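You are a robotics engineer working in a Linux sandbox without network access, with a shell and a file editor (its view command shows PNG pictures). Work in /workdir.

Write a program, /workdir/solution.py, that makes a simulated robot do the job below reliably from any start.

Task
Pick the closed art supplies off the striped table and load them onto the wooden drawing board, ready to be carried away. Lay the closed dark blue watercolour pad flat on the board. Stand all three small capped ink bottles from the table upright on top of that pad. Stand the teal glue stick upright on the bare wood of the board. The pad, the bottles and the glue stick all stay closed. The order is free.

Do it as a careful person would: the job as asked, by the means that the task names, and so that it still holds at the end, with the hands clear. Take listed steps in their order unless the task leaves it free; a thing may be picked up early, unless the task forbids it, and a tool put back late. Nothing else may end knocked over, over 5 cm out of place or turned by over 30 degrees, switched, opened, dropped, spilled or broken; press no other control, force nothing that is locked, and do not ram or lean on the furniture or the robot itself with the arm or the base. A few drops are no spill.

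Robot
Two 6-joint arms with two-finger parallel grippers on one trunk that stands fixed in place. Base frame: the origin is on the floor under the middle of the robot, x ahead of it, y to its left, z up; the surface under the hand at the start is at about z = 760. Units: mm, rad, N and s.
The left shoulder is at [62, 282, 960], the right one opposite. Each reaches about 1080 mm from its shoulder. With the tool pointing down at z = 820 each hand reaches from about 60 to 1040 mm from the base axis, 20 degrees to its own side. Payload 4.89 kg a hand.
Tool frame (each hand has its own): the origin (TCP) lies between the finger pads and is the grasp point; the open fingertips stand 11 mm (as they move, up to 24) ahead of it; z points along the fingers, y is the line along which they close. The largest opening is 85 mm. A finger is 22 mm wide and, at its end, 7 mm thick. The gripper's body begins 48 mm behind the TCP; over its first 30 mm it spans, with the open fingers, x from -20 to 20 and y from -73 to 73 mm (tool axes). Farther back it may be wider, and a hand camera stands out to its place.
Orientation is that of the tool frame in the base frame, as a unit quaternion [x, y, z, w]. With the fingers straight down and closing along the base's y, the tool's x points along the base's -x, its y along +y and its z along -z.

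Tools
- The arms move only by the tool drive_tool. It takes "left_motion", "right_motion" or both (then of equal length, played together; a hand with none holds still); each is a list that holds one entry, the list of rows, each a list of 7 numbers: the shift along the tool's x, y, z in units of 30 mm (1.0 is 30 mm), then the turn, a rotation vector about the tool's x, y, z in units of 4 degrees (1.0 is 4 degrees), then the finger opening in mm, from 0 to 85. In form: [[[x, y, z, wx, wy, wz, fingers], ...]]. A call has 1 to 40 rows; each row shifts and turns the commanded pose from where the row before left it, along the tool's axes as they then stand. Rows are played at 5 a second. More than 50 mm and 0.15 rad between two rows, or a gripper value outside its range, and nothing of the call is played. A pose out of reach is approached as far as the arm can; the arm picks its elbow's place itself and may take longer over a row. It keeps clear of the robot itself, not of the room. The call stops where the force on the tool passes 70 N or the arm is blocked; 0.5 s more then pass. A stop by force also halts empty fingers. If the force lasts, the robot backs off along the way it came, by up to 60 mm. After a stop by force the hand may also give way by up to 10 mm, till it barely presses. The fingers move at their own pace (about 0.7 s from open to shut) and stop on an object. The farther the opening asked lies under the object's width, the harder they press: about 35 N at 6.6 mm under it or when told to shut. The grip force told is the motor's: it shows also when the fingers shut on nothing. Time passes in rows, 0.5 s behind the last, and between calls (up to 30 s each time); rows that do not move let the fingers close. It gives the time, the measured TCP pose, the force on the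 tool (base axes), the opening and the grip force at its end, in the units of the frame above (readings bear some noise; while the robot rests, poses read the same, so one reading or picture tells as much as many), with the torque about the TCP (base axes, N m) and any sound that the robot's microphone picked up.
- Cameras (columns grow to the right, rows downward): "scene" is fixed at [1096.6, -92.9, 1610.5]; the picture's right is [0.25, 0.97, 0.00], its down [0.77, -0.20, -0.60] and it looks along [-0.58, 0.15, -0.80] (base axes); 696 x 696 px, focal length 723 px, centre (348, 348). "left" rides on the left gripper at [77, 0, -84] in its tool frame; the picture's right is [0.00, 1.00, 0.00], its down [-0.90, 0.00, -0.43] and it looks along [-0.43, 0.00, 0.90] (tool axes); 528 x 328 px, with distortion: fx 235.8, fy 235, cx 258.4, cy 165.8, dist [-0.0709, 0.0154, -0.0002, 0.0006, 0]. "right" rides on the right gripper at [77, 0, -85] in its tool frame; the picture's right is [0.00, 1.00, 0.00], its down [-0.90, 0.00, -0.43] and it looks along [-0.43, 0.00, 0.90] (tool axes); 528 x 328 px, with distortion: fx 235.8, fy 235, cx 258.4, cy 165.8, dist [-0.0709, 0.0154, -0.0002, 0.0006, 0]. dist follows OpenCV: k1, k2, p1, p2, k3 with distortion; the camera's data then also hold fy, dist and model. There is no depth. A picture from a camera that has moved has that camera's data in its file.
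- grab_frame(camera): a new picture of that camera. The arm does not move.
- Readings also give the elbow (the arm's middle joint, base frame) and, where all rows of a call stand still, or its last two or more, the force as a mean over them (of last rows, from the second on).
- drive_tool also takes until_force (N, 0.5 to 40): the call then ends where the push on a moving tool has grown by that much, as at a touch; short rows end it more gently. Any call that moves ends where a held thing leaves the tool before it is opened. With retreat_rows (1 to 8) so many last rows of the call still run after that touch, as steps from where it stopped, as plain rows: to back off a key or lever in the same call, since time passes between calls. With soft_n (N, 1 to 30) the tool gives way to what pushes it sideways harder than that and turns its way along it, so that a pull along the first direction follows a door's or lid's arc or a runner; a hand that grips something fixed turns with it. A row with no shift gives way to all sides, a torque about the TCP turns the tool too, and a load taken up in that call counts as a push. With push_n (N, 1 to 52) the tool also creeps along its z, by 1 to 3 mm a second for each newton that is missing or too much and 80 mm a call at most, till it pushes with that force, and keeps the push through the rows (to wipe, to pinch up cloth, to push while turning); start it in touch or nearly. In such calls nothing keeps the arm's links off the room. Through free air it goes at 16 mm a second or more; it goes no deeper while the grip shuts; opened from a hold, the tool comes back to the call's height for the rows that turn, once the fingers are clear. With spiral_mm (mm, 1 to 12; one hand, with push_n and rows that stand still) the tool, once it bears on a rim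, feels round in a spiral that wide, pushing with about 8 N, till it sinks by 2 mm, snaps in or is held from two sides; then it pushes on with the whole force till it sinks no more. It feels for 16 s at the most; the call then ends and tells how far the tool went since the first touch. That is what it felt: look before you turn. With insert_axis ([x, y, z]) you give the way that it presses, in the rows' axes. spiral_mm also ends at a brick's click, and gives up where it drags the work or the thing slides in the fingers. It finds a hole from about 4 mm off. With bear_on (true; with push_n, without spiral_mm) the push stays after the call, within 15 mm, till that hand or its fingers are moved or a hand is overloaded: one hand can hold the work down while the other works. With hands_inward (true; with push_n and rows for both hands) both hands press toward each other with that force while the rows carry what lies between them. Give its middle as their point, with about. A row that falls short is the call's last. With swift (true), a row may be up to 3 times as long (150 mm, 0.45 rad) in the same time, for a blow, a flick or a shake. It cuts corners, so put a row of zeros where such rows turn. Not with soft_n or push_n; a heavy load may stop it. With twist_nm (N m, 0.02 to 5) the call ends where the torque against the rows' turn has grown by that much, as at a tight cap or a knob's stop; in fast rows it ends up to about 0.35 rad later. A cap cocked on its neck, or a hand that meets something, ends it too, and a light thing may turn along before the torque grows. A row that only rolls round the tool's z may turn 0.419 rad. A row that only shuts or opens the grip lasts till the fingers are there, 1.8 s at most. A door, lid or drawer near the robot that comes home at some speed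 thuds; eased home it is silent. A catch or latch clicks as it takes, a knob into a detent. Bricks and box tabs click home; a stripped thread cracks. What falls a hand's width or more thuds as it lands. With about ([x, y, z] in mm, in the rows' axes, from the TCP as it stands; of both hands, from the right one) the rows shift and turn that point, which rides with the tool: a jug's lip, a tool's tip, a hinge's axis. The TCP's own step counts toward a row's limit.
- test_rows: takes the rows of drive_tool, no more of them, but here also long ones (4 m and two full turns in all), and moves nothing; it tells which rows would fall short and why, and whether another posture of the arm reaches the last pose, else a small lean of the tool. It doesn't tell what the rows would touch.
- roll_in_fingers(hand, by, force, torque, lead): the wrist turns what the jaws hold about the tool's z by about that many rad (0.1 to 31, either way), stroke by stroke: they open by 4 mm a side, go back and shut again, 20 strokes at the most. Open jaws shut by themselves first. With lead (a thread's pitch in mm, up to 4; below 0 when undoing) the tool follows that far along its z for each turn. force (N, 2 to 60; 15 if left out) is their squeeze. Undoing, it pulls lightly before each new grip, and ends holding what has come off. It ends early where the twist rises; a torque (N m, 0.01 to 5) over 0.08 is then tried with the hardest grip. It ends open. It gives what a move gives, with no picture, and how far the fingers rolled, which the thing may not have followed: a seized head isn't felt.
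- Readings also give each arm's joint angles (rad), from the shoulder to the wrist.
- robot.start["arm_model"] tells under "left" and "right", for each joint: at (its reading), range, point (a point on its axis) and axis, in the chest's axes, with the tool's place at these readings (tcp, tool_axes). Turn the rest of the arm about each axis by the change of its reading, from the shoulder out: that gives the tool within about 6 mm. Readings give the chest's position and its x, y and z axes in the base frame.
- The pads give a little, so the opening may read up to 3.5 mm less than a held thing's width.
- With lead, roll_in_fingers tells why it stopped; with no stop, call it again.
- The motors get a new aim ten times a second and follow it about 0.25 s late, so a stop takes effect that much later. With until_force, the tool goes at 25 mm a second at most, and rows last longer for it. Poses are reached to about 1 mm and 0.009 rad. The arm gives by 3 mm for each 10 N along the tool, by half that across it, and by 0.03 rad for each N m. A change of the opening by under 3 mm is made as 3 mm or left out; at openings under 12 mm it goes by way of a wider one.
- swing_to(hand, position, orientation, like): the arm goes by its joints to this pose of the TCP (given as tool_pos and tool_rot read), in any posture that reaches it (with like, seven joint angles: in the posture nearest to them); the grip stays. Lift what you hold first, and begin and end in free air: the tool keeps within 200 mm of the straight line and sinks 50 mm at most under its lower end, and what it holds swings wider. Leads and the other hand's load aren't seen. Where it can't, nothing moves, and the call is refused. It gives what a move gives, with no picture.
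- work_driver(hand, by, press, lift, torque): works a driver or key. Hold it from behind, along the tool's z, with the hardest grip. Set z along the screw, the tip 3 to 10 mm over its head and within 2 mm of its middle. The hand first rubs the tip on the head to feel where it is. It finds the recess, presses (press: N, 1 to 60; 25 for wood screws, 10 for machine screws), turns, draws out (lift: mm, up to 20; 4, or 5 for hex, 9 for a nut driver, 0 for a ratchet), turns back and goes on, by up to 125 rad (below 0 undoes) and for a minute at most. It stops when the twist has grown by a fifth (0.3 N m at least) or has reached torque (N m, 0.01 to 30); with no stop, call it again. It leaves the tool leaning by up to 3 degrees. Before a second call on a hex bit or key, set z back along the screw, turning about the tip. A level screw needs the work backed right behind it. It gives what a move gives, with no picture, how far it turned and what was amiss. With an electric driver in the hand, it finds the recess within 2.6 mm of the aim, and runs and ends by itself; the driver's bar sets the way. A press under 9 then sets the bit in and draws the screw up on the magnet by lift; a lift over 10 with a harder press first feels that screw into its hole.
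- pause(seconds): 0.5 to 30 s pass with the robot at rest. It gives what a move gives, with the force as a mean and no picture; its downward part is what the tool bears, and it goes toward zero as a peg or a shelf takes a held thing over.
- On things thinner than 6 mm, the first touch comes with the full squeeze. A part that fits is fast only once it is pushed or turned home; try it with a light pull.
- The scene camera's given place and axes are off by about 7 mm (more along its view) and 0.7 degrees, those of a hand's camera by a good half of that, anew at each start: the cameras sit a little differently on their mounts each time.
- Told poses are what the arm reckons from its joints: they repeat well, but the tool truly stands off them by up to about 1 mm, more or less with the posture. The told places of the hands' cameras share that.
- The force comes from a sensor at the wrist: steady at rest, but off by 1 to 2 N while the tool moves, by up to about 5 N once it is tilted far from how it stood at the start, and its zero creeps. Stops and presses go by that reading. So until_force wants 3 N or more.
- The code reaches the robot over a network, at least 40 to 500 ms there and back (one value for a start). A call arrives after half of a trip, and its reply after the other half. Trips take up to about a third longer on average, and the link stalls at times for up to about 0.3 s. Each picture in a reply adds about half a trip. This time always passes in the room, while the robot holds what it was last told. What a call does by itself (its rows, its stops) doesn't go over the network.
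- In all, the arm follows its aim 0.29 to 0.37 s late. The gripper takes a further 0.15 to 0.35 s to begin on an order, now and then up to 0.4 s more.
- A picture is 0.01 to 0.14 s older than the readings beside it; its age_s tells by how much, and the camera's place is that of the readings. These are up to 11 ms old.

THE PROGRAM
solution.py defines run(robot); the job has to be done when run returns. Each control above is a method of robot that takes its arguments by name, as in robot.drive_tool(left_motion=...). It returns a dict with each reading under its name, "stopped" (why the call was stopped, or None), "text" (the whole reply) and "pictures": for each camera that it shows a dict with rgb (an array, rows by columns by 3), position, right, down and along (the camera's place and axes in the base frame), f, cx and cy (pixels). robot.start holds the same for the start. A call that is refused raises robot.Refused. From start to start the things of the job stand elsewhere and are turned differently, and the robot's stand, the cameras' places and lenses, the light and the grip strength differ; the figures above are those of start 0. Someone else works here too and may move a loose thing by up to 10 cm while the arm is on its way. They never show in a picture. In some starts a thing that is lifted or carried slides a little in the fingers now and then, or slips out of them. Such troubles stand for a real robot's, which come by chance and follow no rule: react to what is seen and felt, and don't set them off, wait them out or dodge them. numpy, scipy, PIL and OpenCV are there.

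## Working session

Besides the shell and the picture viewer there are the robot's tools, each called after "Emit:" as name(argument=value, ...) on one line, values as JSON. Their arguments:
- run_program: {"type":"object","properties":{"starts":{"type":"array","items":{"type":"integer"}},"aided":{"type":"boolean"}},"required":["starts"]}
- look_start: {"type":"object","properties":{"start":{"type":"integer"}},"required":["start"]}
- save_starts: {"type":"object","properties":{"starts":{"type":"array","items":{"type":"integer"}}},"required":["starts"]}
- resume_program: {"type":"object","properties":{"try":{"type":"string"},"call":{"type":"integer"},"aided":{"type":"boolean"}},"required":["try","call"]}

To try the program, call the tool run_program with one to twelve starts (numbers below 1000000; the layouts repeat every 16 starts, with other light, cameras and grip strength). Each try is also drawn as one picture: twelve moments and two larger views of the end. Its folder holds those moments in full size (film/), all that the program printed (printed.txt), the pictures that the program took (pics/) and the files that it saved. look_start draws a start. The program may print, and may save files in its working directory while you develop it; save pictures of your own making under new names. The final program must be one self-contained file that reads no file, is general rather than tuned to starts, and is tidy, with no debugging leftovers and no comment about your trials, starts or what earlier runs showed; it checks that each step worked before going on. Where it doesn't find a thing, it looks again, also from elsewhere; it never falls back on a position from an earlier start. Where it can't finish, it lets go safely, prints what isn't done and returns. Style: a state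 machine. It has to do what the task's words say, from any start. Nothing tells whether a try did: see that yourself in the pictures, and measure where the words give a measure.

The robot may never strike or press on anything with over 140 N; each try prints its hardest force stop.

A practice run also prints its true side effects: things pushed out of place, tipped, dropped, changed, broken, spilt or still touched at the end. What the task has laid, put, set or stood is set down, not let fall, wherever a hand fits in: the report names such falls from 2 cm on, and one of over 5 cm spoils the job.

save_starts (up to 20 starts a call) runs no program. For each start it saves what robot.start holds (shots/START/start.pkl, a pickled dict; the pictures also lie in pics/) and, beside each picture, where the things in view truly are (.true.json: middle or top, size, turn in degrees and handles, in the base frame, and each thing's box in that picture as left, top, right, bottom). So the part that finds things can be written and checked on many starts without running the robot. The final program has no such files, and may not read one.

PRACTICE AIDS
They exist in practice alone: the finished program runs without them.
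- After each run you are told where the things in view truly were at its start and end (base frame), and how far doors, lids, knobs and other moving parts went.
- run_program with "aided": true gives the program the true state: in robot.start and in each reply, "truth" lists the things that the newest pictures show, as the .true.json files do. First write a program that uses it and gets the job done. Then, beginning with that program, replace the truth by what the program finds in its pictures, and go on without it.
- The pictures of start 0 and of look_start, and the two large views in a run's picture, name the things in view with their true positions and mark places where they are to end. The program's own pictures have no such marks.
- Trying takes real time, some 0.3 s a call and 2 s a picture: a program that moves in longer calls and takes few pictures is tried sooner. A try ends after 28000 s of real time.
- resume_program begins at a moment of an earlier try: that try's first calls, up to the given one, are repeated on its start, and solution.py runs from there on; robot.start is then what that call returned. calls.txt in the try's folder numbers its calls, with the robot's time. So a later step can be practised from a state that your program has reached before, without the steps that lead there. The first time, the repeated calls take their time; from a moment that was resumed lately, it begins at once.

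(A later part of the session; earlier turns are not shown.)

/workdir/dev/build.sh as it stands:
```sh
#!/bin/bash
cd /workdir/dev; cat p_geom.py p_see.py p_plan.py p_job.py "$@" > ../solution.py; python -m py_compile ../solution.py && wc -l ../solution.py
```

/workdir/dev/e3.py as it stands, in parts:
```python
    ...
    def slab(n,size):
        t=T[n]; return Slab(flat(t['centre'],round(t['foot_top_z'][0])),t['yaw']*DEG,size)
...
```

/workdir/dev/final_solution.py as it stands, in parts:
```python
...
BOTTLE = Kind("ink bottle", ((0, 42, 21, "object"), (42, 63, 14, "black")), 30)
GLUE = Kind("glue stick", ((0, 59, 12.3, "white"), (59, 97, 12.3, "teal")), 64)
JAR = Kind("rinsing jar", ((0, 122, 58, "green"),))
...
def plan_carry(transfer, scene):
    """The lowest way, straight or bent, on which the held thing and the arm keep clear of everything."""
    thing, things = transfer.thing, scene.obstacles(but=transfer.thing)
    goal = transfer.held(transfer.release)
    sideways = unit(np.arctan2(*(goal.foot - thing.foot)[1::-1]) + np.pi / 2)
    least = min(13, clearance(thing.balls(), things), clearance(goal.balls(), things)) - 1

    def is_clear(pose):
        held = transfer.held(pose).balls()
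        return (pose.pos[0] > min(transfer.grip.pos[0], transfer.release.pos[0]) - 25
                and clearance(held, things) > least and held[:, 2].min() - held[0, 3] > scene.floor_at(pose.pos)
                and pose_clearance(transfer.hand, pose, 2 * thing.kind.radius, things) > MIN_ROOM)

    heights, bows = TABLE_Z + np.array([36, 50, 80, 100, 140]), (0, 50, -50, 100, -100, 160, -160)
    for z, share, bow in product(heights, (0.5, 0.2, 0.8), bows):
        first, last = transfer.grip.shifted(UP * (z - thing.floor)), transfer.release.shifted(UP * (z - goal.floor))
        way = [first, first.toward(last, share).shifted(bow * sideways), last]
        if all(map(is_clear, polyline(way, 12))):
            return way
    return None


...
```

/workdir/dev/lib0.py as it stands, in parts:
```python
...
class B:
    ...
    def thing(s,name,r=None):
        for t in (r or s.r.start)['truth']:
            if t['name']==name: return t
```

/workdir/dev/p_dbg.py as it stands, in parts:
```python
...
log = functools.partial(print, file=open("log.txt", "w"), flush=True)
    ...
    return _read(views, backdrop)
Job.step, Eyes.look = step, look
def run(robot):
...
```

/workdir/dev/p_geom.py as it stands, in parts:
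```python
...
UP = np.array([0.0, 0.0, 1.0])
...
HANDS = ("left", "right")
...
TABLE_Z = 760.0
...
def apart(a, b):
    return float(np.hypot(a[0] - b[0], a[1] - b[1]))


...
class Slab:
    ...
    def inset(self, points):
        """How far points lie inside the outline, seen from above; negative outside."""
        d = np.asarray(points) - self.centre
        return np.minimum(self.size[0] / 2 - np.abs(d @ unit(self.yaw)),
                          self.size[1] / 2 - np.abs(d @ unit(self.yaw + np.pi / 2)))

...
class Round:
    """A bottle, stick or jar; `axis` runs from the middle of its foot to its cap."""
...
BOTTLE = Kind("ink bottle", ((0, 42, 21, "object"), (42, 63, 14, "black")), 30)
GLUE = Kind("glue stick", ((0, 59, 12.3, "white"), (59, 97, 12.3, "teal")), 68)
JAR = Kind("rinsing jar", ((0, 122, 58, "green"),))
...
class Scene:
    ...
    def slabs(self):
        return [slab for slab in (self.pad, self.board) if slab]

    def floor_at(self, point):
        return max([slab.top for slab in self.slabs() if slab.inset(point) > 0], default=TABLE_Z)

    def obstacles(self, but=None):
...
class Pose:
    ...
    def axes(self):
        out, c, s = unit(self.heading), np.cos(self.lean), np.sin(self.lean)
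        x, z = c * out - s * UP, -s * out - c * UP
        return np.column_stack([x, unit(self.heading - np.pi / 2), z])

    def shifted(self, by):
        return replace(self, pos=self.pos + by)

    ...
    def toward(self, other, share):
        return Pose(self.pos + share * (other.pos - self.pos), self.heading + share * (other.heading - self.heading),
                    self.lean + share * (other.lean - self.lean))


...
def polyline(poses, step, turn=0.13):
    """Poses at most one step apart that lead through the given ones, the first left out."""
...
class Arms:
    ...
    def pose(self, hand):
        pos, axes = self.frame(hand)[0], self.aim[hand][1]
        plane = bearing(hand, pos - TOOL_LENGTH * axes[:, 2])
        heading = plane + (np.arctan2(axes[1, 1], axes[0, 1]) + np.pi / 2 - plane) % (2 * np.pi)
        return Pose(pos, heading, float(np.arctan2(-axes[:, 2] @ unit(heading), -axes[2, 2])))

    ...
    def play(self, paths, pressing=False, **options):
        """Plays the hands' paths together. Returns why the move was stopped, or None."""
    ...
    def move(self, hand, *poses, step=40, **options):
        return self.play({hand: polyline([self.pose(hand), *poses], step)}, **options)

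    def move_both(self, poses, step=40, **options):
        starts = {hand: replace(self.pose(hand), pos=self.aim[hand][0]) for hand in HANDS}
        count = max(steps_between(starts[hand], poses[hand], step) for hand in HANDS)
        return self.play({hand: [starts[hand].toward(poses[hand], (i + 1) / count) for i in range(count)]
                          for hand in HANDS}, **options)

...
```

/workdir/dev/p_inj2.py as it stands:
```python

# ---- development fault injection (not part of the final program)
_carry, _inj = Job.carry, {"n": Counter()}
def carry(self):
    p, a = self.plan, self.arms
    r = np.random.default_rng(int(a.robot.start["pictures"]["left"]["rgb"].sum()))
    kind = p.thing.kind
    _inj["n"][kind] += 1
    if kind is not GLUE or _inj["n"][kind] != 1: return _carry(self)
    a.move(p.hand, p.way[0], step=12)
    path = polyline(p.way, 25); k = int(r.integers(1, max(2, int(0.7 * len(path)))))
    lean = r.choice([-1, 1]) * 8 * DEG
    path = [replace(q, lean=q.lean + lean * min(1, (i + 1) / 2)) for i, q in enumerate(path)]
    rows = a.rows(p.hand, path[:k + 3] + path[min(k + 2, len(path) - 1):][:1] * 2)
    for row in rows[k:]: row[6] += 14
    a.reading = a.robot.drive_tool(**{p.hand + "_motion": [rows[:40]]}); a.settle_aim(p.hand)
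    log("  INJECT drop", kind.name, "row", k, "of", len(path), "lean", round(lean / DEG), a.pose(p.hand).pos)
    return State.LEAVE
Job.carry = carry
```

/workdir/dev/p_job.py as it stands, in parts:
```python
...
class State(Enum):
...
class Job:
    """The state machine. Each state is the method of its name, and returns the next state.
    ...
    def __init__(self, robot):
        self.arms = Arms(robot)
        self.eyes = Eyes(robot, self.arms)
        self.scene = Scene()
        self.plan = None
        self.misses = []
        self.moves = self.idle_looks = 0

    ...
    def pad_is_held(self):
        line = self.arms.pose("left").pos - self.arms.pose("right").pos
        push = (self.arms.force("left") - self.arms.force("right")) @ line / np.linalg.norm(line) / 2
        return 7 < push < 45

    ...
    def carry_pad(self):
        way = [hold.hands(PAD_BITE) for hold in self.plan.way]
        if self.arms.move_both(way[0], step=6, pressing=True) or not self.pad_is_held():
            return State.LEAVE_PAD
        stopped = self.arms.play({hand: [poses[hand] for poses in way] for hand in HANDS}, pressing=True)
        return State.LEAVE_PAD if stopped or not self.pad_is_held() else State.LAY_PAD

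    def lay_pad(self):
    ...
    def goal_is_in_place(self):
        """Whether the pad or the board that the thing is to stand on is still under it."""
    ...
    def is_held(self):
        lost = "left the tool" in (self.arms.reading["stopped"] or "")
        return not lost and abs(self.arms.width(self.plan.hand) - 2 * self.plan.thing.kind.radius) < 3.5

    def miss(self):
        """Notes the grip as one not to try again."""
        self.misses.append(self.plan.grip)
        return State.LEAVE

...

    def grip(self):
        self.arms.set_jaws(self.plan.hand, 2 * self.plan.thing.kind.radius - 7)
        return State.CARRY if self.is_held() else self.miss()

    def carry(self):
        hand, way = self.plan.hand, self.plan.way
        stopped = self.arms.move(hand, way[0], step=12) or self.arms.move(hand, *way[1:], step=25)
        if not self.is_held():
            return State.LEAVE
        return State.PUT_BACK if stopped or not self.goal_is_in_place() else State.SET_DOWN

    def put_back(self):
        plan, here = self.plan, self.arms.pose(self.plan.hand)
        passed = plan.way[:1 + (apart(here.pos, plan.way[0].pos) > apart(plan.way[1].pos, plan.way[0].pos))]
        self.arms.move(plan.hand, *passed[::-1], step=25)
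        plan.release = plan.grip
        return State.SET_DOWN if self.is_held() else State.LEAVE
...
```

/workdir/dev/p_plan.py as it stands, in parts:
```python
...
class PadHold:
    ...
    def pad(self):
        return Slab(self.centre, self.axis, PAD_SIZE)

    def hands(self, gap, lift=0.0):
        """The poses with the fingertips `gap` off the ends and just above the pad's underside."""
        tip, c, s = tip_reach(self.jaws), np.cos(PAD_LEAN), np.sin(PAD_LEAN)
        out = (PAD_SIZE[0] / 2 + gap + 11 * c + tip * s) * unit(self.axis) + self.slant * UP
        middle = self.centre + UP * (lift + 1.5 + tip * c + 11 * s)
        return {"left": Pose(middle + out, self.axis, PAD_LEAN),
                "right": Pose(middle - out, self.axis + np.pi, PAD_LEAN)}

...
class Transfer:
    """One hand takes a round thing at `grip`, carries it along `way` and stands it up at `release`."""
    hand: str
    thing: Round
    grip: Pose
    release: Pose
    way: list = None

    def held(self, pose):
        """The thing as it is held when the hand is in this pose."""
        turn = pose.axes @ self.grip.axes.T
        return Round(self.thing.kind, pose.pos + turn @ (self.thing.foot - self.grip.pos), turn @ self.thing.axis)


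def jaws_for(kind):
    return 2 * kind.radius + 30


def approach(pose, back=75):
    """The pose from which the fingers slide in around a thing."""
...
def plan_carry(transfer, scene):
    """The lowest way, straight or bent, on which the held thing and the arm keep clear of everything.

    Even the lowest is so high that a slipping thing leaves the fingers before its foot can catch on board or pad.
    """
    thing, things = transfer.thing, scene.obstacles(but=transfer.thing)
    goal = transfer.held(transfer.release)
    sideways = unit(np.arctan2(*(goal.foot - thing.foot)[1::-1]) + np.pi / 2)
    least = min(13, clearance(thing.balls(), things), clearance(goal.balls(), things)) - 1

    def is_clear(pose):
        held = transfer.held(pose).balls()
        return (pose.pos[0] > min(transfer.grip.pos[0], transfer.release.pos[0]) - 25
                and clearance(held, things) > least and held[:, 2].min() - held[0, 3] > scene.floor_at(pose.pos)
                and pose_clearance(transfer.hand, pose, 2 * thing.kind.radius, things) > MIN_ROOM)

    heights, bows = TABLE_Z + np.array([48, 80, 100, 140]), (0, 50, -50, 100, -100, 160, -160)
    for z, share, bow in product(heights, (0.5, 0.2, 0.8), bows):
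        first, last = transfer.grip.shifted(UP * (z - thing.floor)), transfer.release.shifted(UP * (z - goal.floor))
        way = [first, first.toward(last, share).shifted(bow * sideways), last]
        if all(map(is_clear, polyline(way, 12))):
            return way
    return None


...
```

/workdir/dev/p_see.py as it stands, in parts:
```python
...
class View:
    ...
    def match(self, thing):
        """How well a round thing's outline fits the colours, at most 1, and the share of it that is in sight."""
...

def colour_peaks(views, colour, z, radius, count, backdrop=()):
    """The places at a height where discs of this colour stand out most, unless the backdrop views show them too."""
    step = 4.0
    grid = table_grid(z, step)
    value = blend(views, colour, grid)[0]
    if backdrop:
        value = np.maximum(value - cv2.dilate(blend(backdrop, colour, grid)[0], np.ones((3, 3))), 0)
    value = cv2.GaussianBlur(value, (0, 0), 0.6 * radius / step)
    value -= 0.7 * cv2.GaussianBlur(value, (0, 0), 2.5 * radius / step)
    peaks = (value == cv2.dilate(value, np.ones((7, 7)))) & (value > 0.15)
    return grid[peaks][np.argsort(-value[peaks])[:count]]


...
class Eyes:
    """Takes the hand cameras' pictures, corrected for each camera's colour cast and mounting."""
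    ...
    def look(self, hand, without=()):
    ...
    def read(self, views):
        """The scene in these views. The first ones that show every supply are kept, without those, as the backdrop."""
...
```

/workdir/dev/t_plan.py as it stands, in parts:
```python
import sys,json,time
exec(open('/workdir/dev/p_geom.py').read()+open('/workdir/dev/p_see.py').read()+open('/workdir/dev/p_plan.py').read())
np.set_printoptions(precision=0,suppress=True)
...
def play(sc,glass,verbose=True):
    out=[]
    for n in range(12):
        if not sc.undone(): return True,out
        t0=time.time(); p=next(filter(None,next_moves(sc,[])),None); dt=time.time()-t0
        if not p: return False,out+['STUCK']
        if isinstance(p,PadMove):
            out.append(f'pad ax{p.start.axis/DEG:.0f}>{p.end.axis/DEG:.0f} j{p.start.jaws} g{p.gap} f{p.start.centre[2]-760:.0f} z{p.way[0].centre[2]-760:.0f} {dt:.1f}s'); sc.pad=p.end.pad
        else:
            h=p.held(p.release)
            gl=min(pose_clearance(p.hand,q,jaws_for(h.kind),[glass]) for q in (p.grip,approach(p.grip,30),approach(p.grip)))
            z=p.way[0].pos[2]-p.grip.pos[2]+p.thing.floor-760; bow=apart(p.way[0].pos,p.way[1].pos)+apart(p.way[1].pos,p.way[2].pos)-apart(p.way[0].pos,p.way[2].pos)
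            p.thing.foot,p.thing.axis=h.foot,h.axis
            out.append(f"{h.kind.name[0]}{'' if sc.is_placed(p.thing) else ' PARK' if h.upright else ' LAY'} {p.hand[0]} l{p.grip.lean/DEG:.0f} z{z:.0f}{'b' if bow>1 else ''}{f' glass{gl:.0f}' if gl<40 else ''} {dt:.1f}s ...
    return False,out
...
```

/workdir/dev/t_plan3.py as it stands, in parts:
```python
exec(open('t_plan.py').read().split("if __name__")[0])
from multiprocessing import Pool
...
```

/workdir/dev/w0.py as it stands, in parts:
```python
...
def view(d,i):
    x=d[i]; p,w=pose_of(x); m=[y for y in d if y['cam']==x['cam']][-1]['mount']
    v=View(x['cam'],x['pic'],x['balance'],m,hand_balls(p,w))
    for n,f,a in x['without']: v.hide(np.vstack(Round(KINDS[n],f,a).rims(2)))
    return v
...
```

```bash
cd /workdir/dev; python - <<'EOF'
def sub(f,a,b):
    s=open(f).read(); assert s.count(a)==1,(f,a); open(f,'w').write(s.replace(a,b))
sub('p_geom.py','"teal")), 68)','"teal")), 64)')
sub('p_geom.py','''    def floor_at(self, point):
        return max([slab.top for slab in self.slabs() if slab.inset(point) > 0], default=TABLE_Z)
''','''    def floor_at(self, point, within=0.0):
        return max([slab.top for slab in self.slabs() if slab.inset(point) > -within], default=TABLE_Z)
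''')
sub('p_see.py','''def colour_peaks(''','''def measure_sag(view, held):
    """How far a held thing has slid down in the fingers."""
    return max(range(0, 52, 4), key=lambda sag: view.match(replace(held, foot=held.foot - sag * UP))[0])


def colour_peaks(''')
sub('p_plan.py','''    way: list = None

    def held(self, pose):
        """The thing as it is held when the hand is in this pose."""
        turn = pose.axes @ self.grip.axes.T
        return Round(self.thing.kind, pose.pos + turn @ (self.thing.foot - self.grip.pos), turn @ self.thing.axis)
''','''    way: list = None

    def held(self, pose):
        """The thing as it is held when the hand is in this pose."""
        turn = pose.axes @ self.grip.axes.T
        return Round(self.thing.kind, pose.pos + turn @ (self.thing.foot - self.grip.pos), turn @ self.thing.axis)

    def legs(self, scene):
        """The way, cut wherever the thing's foot has just come over the edge of the board or the pad."""
        floors = [scene.floor_at(self.held(pose).foot, self.thing.kind.radius / 2) for pose in self.way[:-1]]
        cuts = [0, *np.flatnonzero(np.diff(floors) > 0) + 1, len(floors)]
        return [self.way[first:last + 1] for first, last in zip(cuts, cuts[1:])]
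''')
sub('p_plan.py','''    """The lowest way, straight or bent, on which the held thing and the arm keep clear of everything.

    Even the lowest is so high that a slipping thing leaves the fingers before its foot can catch on board or pad.
    """
''','''    """The lowest way, straight or bent, on which the held thing and the arm keep clear of everything."""
''')
sub('p_plan.py','np.array([48, 80, 100, 140])','np.array([40, 55, 80, 100, 140])')
sub('p_plan.py','''        way = [first, first.toward(last, share).shifted(bow * sideways), last]
        if all(map(is_clear, polyline(way, 12))):
            return way
''','''        way = polyline([first, first.toward(last, share).shifted(bow * sideways), last], 14)
        if all(map(is_clear, way)):
            return [first] + way
''')
sub('p_job.py','''        self.misses = []
''','''        self.sag = 0
        self.misses = []
''')
sub('p_job.py','''    def miss(self):
''','''    def follow(self, way):
        """Takes the held thing along a way, higher by as much as it has slid down in the fingers."""
        return self.arms.move(self.plan.hand, *(pose.shifted(self.sag * UP) for pose in way), step=16)

    def miss(self):
''')
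sub('p_job.py','''    def grip(self):
''','''    def grip(self):
        self.sag = 0
''')
sub('p_job.py','''        hand, way = self.plan.hand, self.plan.way
        stopped = self.arms.move(hand, way[0], step=12) or self.arms.move(hand, *way[1:], step=25)
        if not self.is_held():
            return State.LEAVE
        return State.PUT_BACK if stopped or not self.goal_is_in_place() else State.SET_DOWN

    def put_back(self):
        plan, here = self.plan, self.arms.pose(self.plan.hand)
        passed = plan.way[:1 + (apart(here.pos, plan.way[0].pos) > apart(plan.way[1].pos, plan.way[0].pos))]
        self.arms.move(plan.hand, *passed[::-1], step=25)
''','''        """Looks at the hold at each edge, where the foot of a thing that has slid would push the board or the pad."""
        plan = self.plan
        for leg in plan.legs(self.scene):
            stopped = self.follow(leg)
            if not self.is_held():
                print(f"The {plan.thing.kind.name} slipped out of the fingers.")
                return State.LEAVE
            if stopped:
                return State.PUT_BACK
            self.sag = measure_sag(self.eyes.look(plan.hand), plan.held(self.arms.pose(plan.hand)))
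            if self.sag > 15:
                print(f"The {plan.thing.kind.name} hangs {self.sag} mm low in the fingers.")
        return State.SET_DOWN if self.goal_is_in_place() else State.PUT_BACK

    def put_back(self):
        plan, here = self.plan, self.arms.pose(self.plan.hand)
        reached = np.argmin([apart(pose.pos, here.pos) for pose in plan.way])
        self.follow(plan.way[reached::-1])
''')
sub('p_job.py','''        if self.arms.move_both(way[0], step=6, pressing=True) or not self.pad_is_held():
            return State.LEAVE_PAD
        stopped = self.arms.play({hand: [poses[hand] for poses in way] for hand in HANDS}, pressing=True)
        return State.LEAVE_PAD if stopped or not self.pad_is_held() else State.LAY_PAD
''','''        stopped = self.arms.move_both(way[0], step=6, pressing=True)
        if not stopped and self.pad_is_held():
            stopped = self.arms.play({hand: [poses[hand] for poses in way] for hand in HANDS}, pressing=True)
        if not self.pad_is_held():
            print("The pad slipped from between the hands.")
            return State.LEAVE_PAD
        return State.LEAVE_PAD if stopped else State.LAY_PAD
''')
sub('p_dbg.py','''Job.step, Eyes.look = step, look''','''_ms = measure_sag
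def measure_sag(view, held):
    r = _ms(view, held); log("    sag", r, held.foot); return r
Job.step, Eyes.look = step, look''')
sub('t_plan.py',"bow=apart(p.way[0].pos,p.way[1].pos)+apart(p.way[1].pos,p.way[2].pos)-apart(p.way[0].pos,p.way[2].pos)","bow=sum(apart(a.pos,b.pos) for a,b in zip(p.way,p.way[1:]))-apart(p.way[0].pos,p.way[-1].pos); legs=[len(l) for l in p.legs(sc)]")
sub('t_plan.py',"{'b' if bow>1 else ''}","{'b' if bow>1 else ''}{legs}")
EOF
sed -i 's/polyline(p.way, 25)/p.way[1:]/' p_inj.py p_inj2.py
./build.sh p_dbg.py; awk 'length>120' p_geom.py p_see.py p_plan.py p_job.py; python t_plan.py | cut -c1-200; awk '$2>440 && $2<458' ../runs/030_start620/calls.txt | tr '\n' ';'
```

```text
1329 ../solution.py
0 True pad ax0>85 j72 g14 f0 z24 0.0s | i l l0 z40[7, 3, 13] 0.3s | i r l0 z40[26, 3, 8] 0.3s | i r l0 z40[30, 3, 4] 0.3s | g l l0 z40[6, 8] 0.2s
1 True pad ax100>86 j72 g14 f0 z24 0.0s | i l l0 z40[9, 4, 14] 0.3s | i r l0 z40[28, 3, 8] 0.3s | i r l0 z40[32, 3, 4] 0.3s | g l l0 z40[13, 9] 0.3s
2 True pad ax104>90 j72 g14 f0 z24 0.0s | i l l0 z40[9, 5, 13] 0.3s | i l l0 z40[27, 4, 8] 0.3s | i r l0 z40[31, 4, 4] 0.3s | g l l0 z40[9, 5] 0.2s
3 True pad ax8>57 j72 g14 f0 z45 0.1s | i l l0 z40[9, 7, 9] 0.3s | i r l0 z40[25, 4, 8] 0.3s | i r l0 z40[31, 4, 6] 0.2s | g l l35 z40[20, 4] 0.1s
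4 True pad ax66>95 j72 g14 f0 z24 0.0s | i l l0 z40[11, 4, 12] 0.3s | i l l0 z40[30, 5, 8] 0.3s | i r l0 z40[33, 4, 4] 0.3s | g l l15 z40[4, 8] 0.1s
5 True pad ax162>87 j72 g14 f0 z24 0.0s | i r l0 z40[5, 5, 13] 0.3s | i r l0 z40[25, 4, 8] 0.3s | i r l0 z40[28, 5, 4] 0.2s | g l l35 z40[18, 4] 0.1s
6 True pad ax-4>80 j72 g14 f0 z24 0.0s | i l l0 z40[4, 4, 13] 0.3s | i r l0 z40[24, 3, 8] 0.4s | i r l0 z40[28, 3, 4] 0.3s | g l l0 z40[13, 7] 0.2s
7 True i PARK l l0 z40[13] 0.4s | pad ax-1>98 j72 g14 f0 z24 0.0s | i r l0 z40[23, 4, 12] 0.3s | i r l0 z40[30, 5, 8] 0.3s | i r l0 z40[33, 4, 4] 0.3s | g l l35 z40[22, 4] glass24 0.1s
8 True pad ax27>93 j72 g14 f0 z24 0.0s | i r l15 z40[12, 5, 12] 0.2s | i l l0 z40[31, 4, 8] 0.3s | i r l0 z40[33, 4, 4] 0.3s | g l l0 z40[14, 4] 0.3s
9 True pad ax0>92 j55 g14 f0 z24 0.1s | i l l0 z40[5, 5, 13] 0.3s | i r l0 z40[24, 5, 8] 0.3s | i r l0 z40[27, 4, 4] 0.3s | g l l0 z40[7, 5] 0.2s
10 True pad ax-9>93 j55 g14 f0 z45 0.2s | i l l0 z40[17, 4, 12] 0.3s | i l l0 z40[36, 3, 8] 0.3s | i r l15 z40[38, 3, 4] 0.3s | g l l35 z40[32, 8] glass24 0.1s
11 True pad ax116>79 j72 g14 f0 z24 0.0s | i r l0 z40[8, 6, 13] 0.3s | i r l0 z40[28, 3, 8] 0.3s | i r l0 z40[31, 4, 4] 0.3s | g l l0 z40[9, 7] 0.2s
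12 True pad ax89>89 j72 g14 f0 z24 0.0s | i l l0 z40[16, 4, 13] 0.4s | i l l0 z40[35, 4, 8] 0.4s | i r l0 z40[37, 4, 4] 0.3s | g l l15 z40[11, 5] 0.2s
13 True pad ax155>85 j72 g14 f0 z24 0.1s | i l l0 z40[17, 5, 13] 0.3s | i l l0 z40[36, 5, 8] 0.3s | i r l15 z40[39, 6, 4] 0.3s | g l l0 z40[22, 10] 0.2s
14 True pad ax139>99 j72 g14 f0 z24 0.0s | i l l0 z40[15, 4, 12] 0.3s | i l l0 z40[33, 4, 8] 0.3s | i r l0 z40[37, 4, 4] 0.3s | g l l15 z40[12, 4] 0.1s
15 True pad ax-10>79 j72 g14 f0 z45 0.1s | i l l0 z40[8, 6, 13] 0.3s | i r l0 z40[28, 3, 8] 0.3s | i r l0 z40[31, 4, 4] 0.3s | g l l0 z40[17, 7] 0.2s
258 442.7 s drive_tool;259 444.2 s drive_tool;260 446.2 s drive_tool;261 447.4 s drive_tool;262 451.3 s drive_tool;263 451.4 s grab_frame;264 451.5 s grab_frame;265 453.3 s drive_tool;266 453.3 s grab_frame;267 453.5 s grab_frame;268 456.0 s drive_tool;269 456.1 s grab_frame;270 456.2 s grab_frame;
```

Emit:
resume_program(try="030_start620", call=261, aided=true)

```text
start 620: the program ran to its end; ended at 502 s after 38 calls; force stops 0; side effects: none; picture: runs/034_start620/film.png
truly, at the start (base frame, mm): small watercolour block middle [592.0, -99.0, 765.0], turned -91.0 degrees; drawing board middle [608.0, 329.0, 763.0], turned 179.0 degrees; red ink bottle middle [570.0, -260.0, 791.0], turned -90.0 degrees; green ink bottle middle [680.0, -300.0, 791.0], turned -90.0 degrees; blue ink bottle middle [700.0, 0.0, 791.0], turned -90.0 degrees; glue stick middle [900.0, 133.0, 808.0], turned -6.0 degrees; lid middle [680.0, -300.0, 818.0], turned -90.0 degrees; lid middle [570.0, -260.0, 818.0], turned -90.0 degrees; small watercolour block cover middle [590.0, -99.0, 772.0], turned to -0.0 degrees (shut 0.0, open 180.0); mixing flap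 middle [840.0, -215.0, 772.0], turned to 180.0 degrees (shut 0.0, open 180.0); lid middle [700.0, 0.0, 818.0], turned -90.0 degrees; mixing dish middle [795.0, -410.0, 767.0], turned -87.0 degrees; paper towel middle [820.0, -145.0, 760.0], its own corners [[767.0, -64.0, 761.0], [740.0, -201.0, 760.0], [873.0, -227.0, 760.0], [899.0, -89.0, 761.0]], 0% lying open; pearl green pan middle [910.0, -253.0, 767.0], turned -90.0 degrees; pearl blue pan middle [910.0, -237.0, 767.0], turned -90.0 degrees; silver pan middle [910.0, -221.0, 767.0], turned -90.0 degrees
truly, at the end (base frame, mm): small watercolour block middle [606.0, 335.0, 771.0], turned -89.0 degrees; drawing board middle [605.0, 336.0, 763.0], turned -179.0 degrees; red ink bottle middle [626.0, 335.0, 809.0], turned 138.0 degrees; green ink bottle middle [574.0, 280.0, 809.0], turned -35.0 degrees; blue ink bottle middle [576.0, 385.0, 809.0], turned -54.0 degrees; glue stick middle [746.0, 231.0, 814.0], turned 21.0 degrees; lid middle [576.0, 385.0, 836.0], turned -54.0 degrees; lid middle [574.0, 280.0, 836.0], turned -35.0 degrees; lid middle [626.0, 335.0, 836.0], turned 138.0 degrees; small watercolour block cover middle [604.0, 335.0, 778.0], turned to -0.0 degrees (shut 0.0, open 180.0)
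truly, parts that move: small watercolour block cover turns from 0 (shut) to 180 (open) degrees: -0 at the start, -0 to -0 on the way, -0 at the end; mixing flap turns from 0 (shut) to 180 (open) degrees: 180 at the start, 180 to 180 on the way, 180 at the end
The glue stick hangs 36 mm low in the fingers.
The glue stick hangs 36 mm low in the fingers.
Done.
```

Emit:
resume_program(try="025_start420002", call=93, aided=true)

```text
start 420002: the program ran to its end; ended at 289 s after 63 calls; force stops 0; side effects: none; picture: runs/035_start420002/film.png
truly, at the start (base frame, mm): small watercolour block middle [547.0, -52.0, 765.0], turned 104.0 degrees; drawing board middle [581.0, 289.0, 763.0], turned 0.0 degrees; red ink bottle middle [570.0, -210.0, 791.0], turned -90.0 degrees; green ink bottle middle [680.0, -250.0, 791.0], turned -90.0 degrees; blue ink bottle middle [700.0, 50.0, 791.0], turned -90.0 degrees; glue stick middle [852.0, 463.0, 808.0], turned 36.0 degrees; lid middle [570.0, -210.0, 818.0], turned -90.0 degrees; lid middle [680.0, -250.0, 818.0], turned -90.0 degrees; lid middle [700.0, 50.0, 818.0], turned -90.0 degrees; small watercolour block cover middle [548.0, -52.0, 772.0], turned to -0.0 degrees (shut 0.0, open 180.0); mixing dish middle [795.0, -360.0, 767.0], turned -87.0 degrees; mixing flap middle [840.0, -165.0, 772.0], turned to 180.0 degrees (shut 0.0, open 180.0); paper towel middle [820.0, -95.0, 760.0], its own corners [[767.0, -14.0, 761.0], [740.0, -151.0, 760.0], [873.0, -177.0, 760.0], [899.0, -39.0, 761.0]], 0% lying open; flower painting middle [893.0, 80.0, 761.0], its own corners [[814.0, 162.0, 762.0], [825.0, -7.0, 763.0], [970.0, 0.0, 762.0], [964.0, 165.0, 762.0]], 0% lying open
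truly, at the end (base frame, mm): small watercolour block middle [581.0, 289.0, 771.0], turned 90.0 degrees; drawing board middle [581.0, 289.0, 763.0], turned 0.0 degrees; red ink bottle middle [612.0, 287.0, 809.0], turned -66.0 degrees; green ink bottle middle [557.0, 237.0, 809.0], turned -50.0 degrees; blue ink bottle middle [557.0, 339.0, 809.0], turned -65.0 degrees; glue stick middle [720.0, 385.0, 814.0], turned 32.0 degrees; lid middle [557.0, 339.0, 836.0], turned -65.0 degrees; lid middle [557.0, 237.0, 836.0], turned -50.0 degrees; lid middle [612.0, 287.0, 836.0], turned -66.0 degrees; small watercolour block cover middle [582.0, 289.0, 778.0], turned to -0.0 degrees (shut 0.0, open 180.0)
truly, parts that move: small watercolour block cover turns from 0 (shut) to 180 (open) degrees: -0 at the start, -0 to -0 on the way, -0 at the end; mixing flap turns from 0 (shut) to 180 (open) degrees: 180 at the start, 180 to 180 on the way, 180 at the end
Done.
```

```bash
cd /workdir/runs; for r in 034_start620 035_start420002; do grep -v "round\|mounts" $r/log.txt | cut -c1-170; done
```

```text
CALIBRATE t=465 ([606, 328, 766], 89) ([606, 329, 760], -1) i[573, 275, 810] i[628, 328, 810] i[579, 380, 810] g[700, -31, 808] [0.70 0.64 0.63 0.24] [0.75 0.20]
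PLAN left g[700, -31, 808] h/l 155 0 -> [743.5 231.1 766. ] 175 0 z 864
  GRIP > CARRY w 24.7 gf 20.5 
    sag 36 [736.6 191.5 800.4]
    sag 36 [743.4 231.8 836. ]
    slab CARRY board 0.89 [-4.5  8. ] 2.0
  CARRY > SET_DOWN w 24.3 gf 19.8 
  SET_DOWN > LEAVE w 24.3 gf 19.7 dz 40.1
SURVEY t=502 ([602, 335, 766], 92) ([603, 336, 760], 1) i[572, 281, 810] i[574, 386, 810] i[624, 337, 810] g[745, 232, 814] [0.73 0.65 0.61] [0.69]
CALIBRATE t=199 ([582, 288, 766], 90) ([582, 290, 760], 0) i[612, 287, 810] i[680, -250, 792] i[557, 340, 810] g[853, 464, 808] [0.72 0.66 0.66 0.22] [0.74 0.21]
PLAN right i[680, -250, 792] h/l 183 0 -> [555.9 236.1 778.5] 224 0 z 830
  GRIP > CARRY w 42.2 gf 19.6 
    sag 0 [575.8 154.4 800.8]
    sag 0 [566.  195.1 800.4]
    sag 0 [555.9 236.9 799.7]
    slab CARRY blue 0.97 [-1.5  1.5] 0.5
  CARRY > SET_DOWN w 42.2 gf 19.0 
  SET_DOWN > LEAVE w 42.2 gf 19.7 dz -0.8
SURVEY t=248 ([582, 288, 766], 90) ([582, 290, 760], 0) i[612, 287, 810] i[557, 237, 810] i[557, 340, 810] g[853, 464, 808] [0.77 0.75 0.67] [0.74]
PLAN left g[853, 464, 808] h/l 193 0 -> [721.3 385.3 766. ] 189 0 z 864
  GRIP > CARRY w 24.5 gf 19.7 
    sag 4 [764.5 411.2 800. ]
    sag 4 [721.2 384.9 804.2]
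    slab CARRY board 0.87 [0. 0.] 0.2
  CARRY > SET_DOWN w 24.5 gf 20.0 
  SET_DOWN > LEAVE w 24.5 gf 19.3 dz -0.3
SURVEY t=288 ([582, 288, 766], 90) ([582, 290, 760], 0) i[612, 287, 810] i[557, 237, 810] i[557, 340, 810] g[721, 386, 814] [0.77 0.76 0.67] [0.65]
```

```bash
cd /workdir/dev; python - <<'EOF'
def sub(f,a,b):
    s=open(f).read(); assert s.count(a)==1,(f,a); open(f,'w').write(s.replace(a,b))
sub('p_job.py','''            self.sag = measure_sag(self.eyes.look(plan.hand), plan.held(self.arms.pose(plan.hand)))
            if self.sag > 15:
                print(f"The {plan.thing.kind.name} hangs {self.sag} mm low in the fingers.")
''','''            before, self.sag = self.sag, measure_sag(self.eyes.look(plan.hand), plan.held(self.arms.pose(plan.hand)))
            if self.sag > before + 15:
                print(f"The {plan.thing.kind.name} slid {self.sag} mm down in the fingers.")
''')
EOF
./build.sh; awk 'length>120' ../solution.py; python -m pyflakes ../solution.py 2>/dev/null; cp ../solution.py final_solution.py; md5sum ../solution.py
```

```text
1252 ../solution.py
e3a3732d2f8cd73bf1cde8be2bbbce3f  ../solution.py
```

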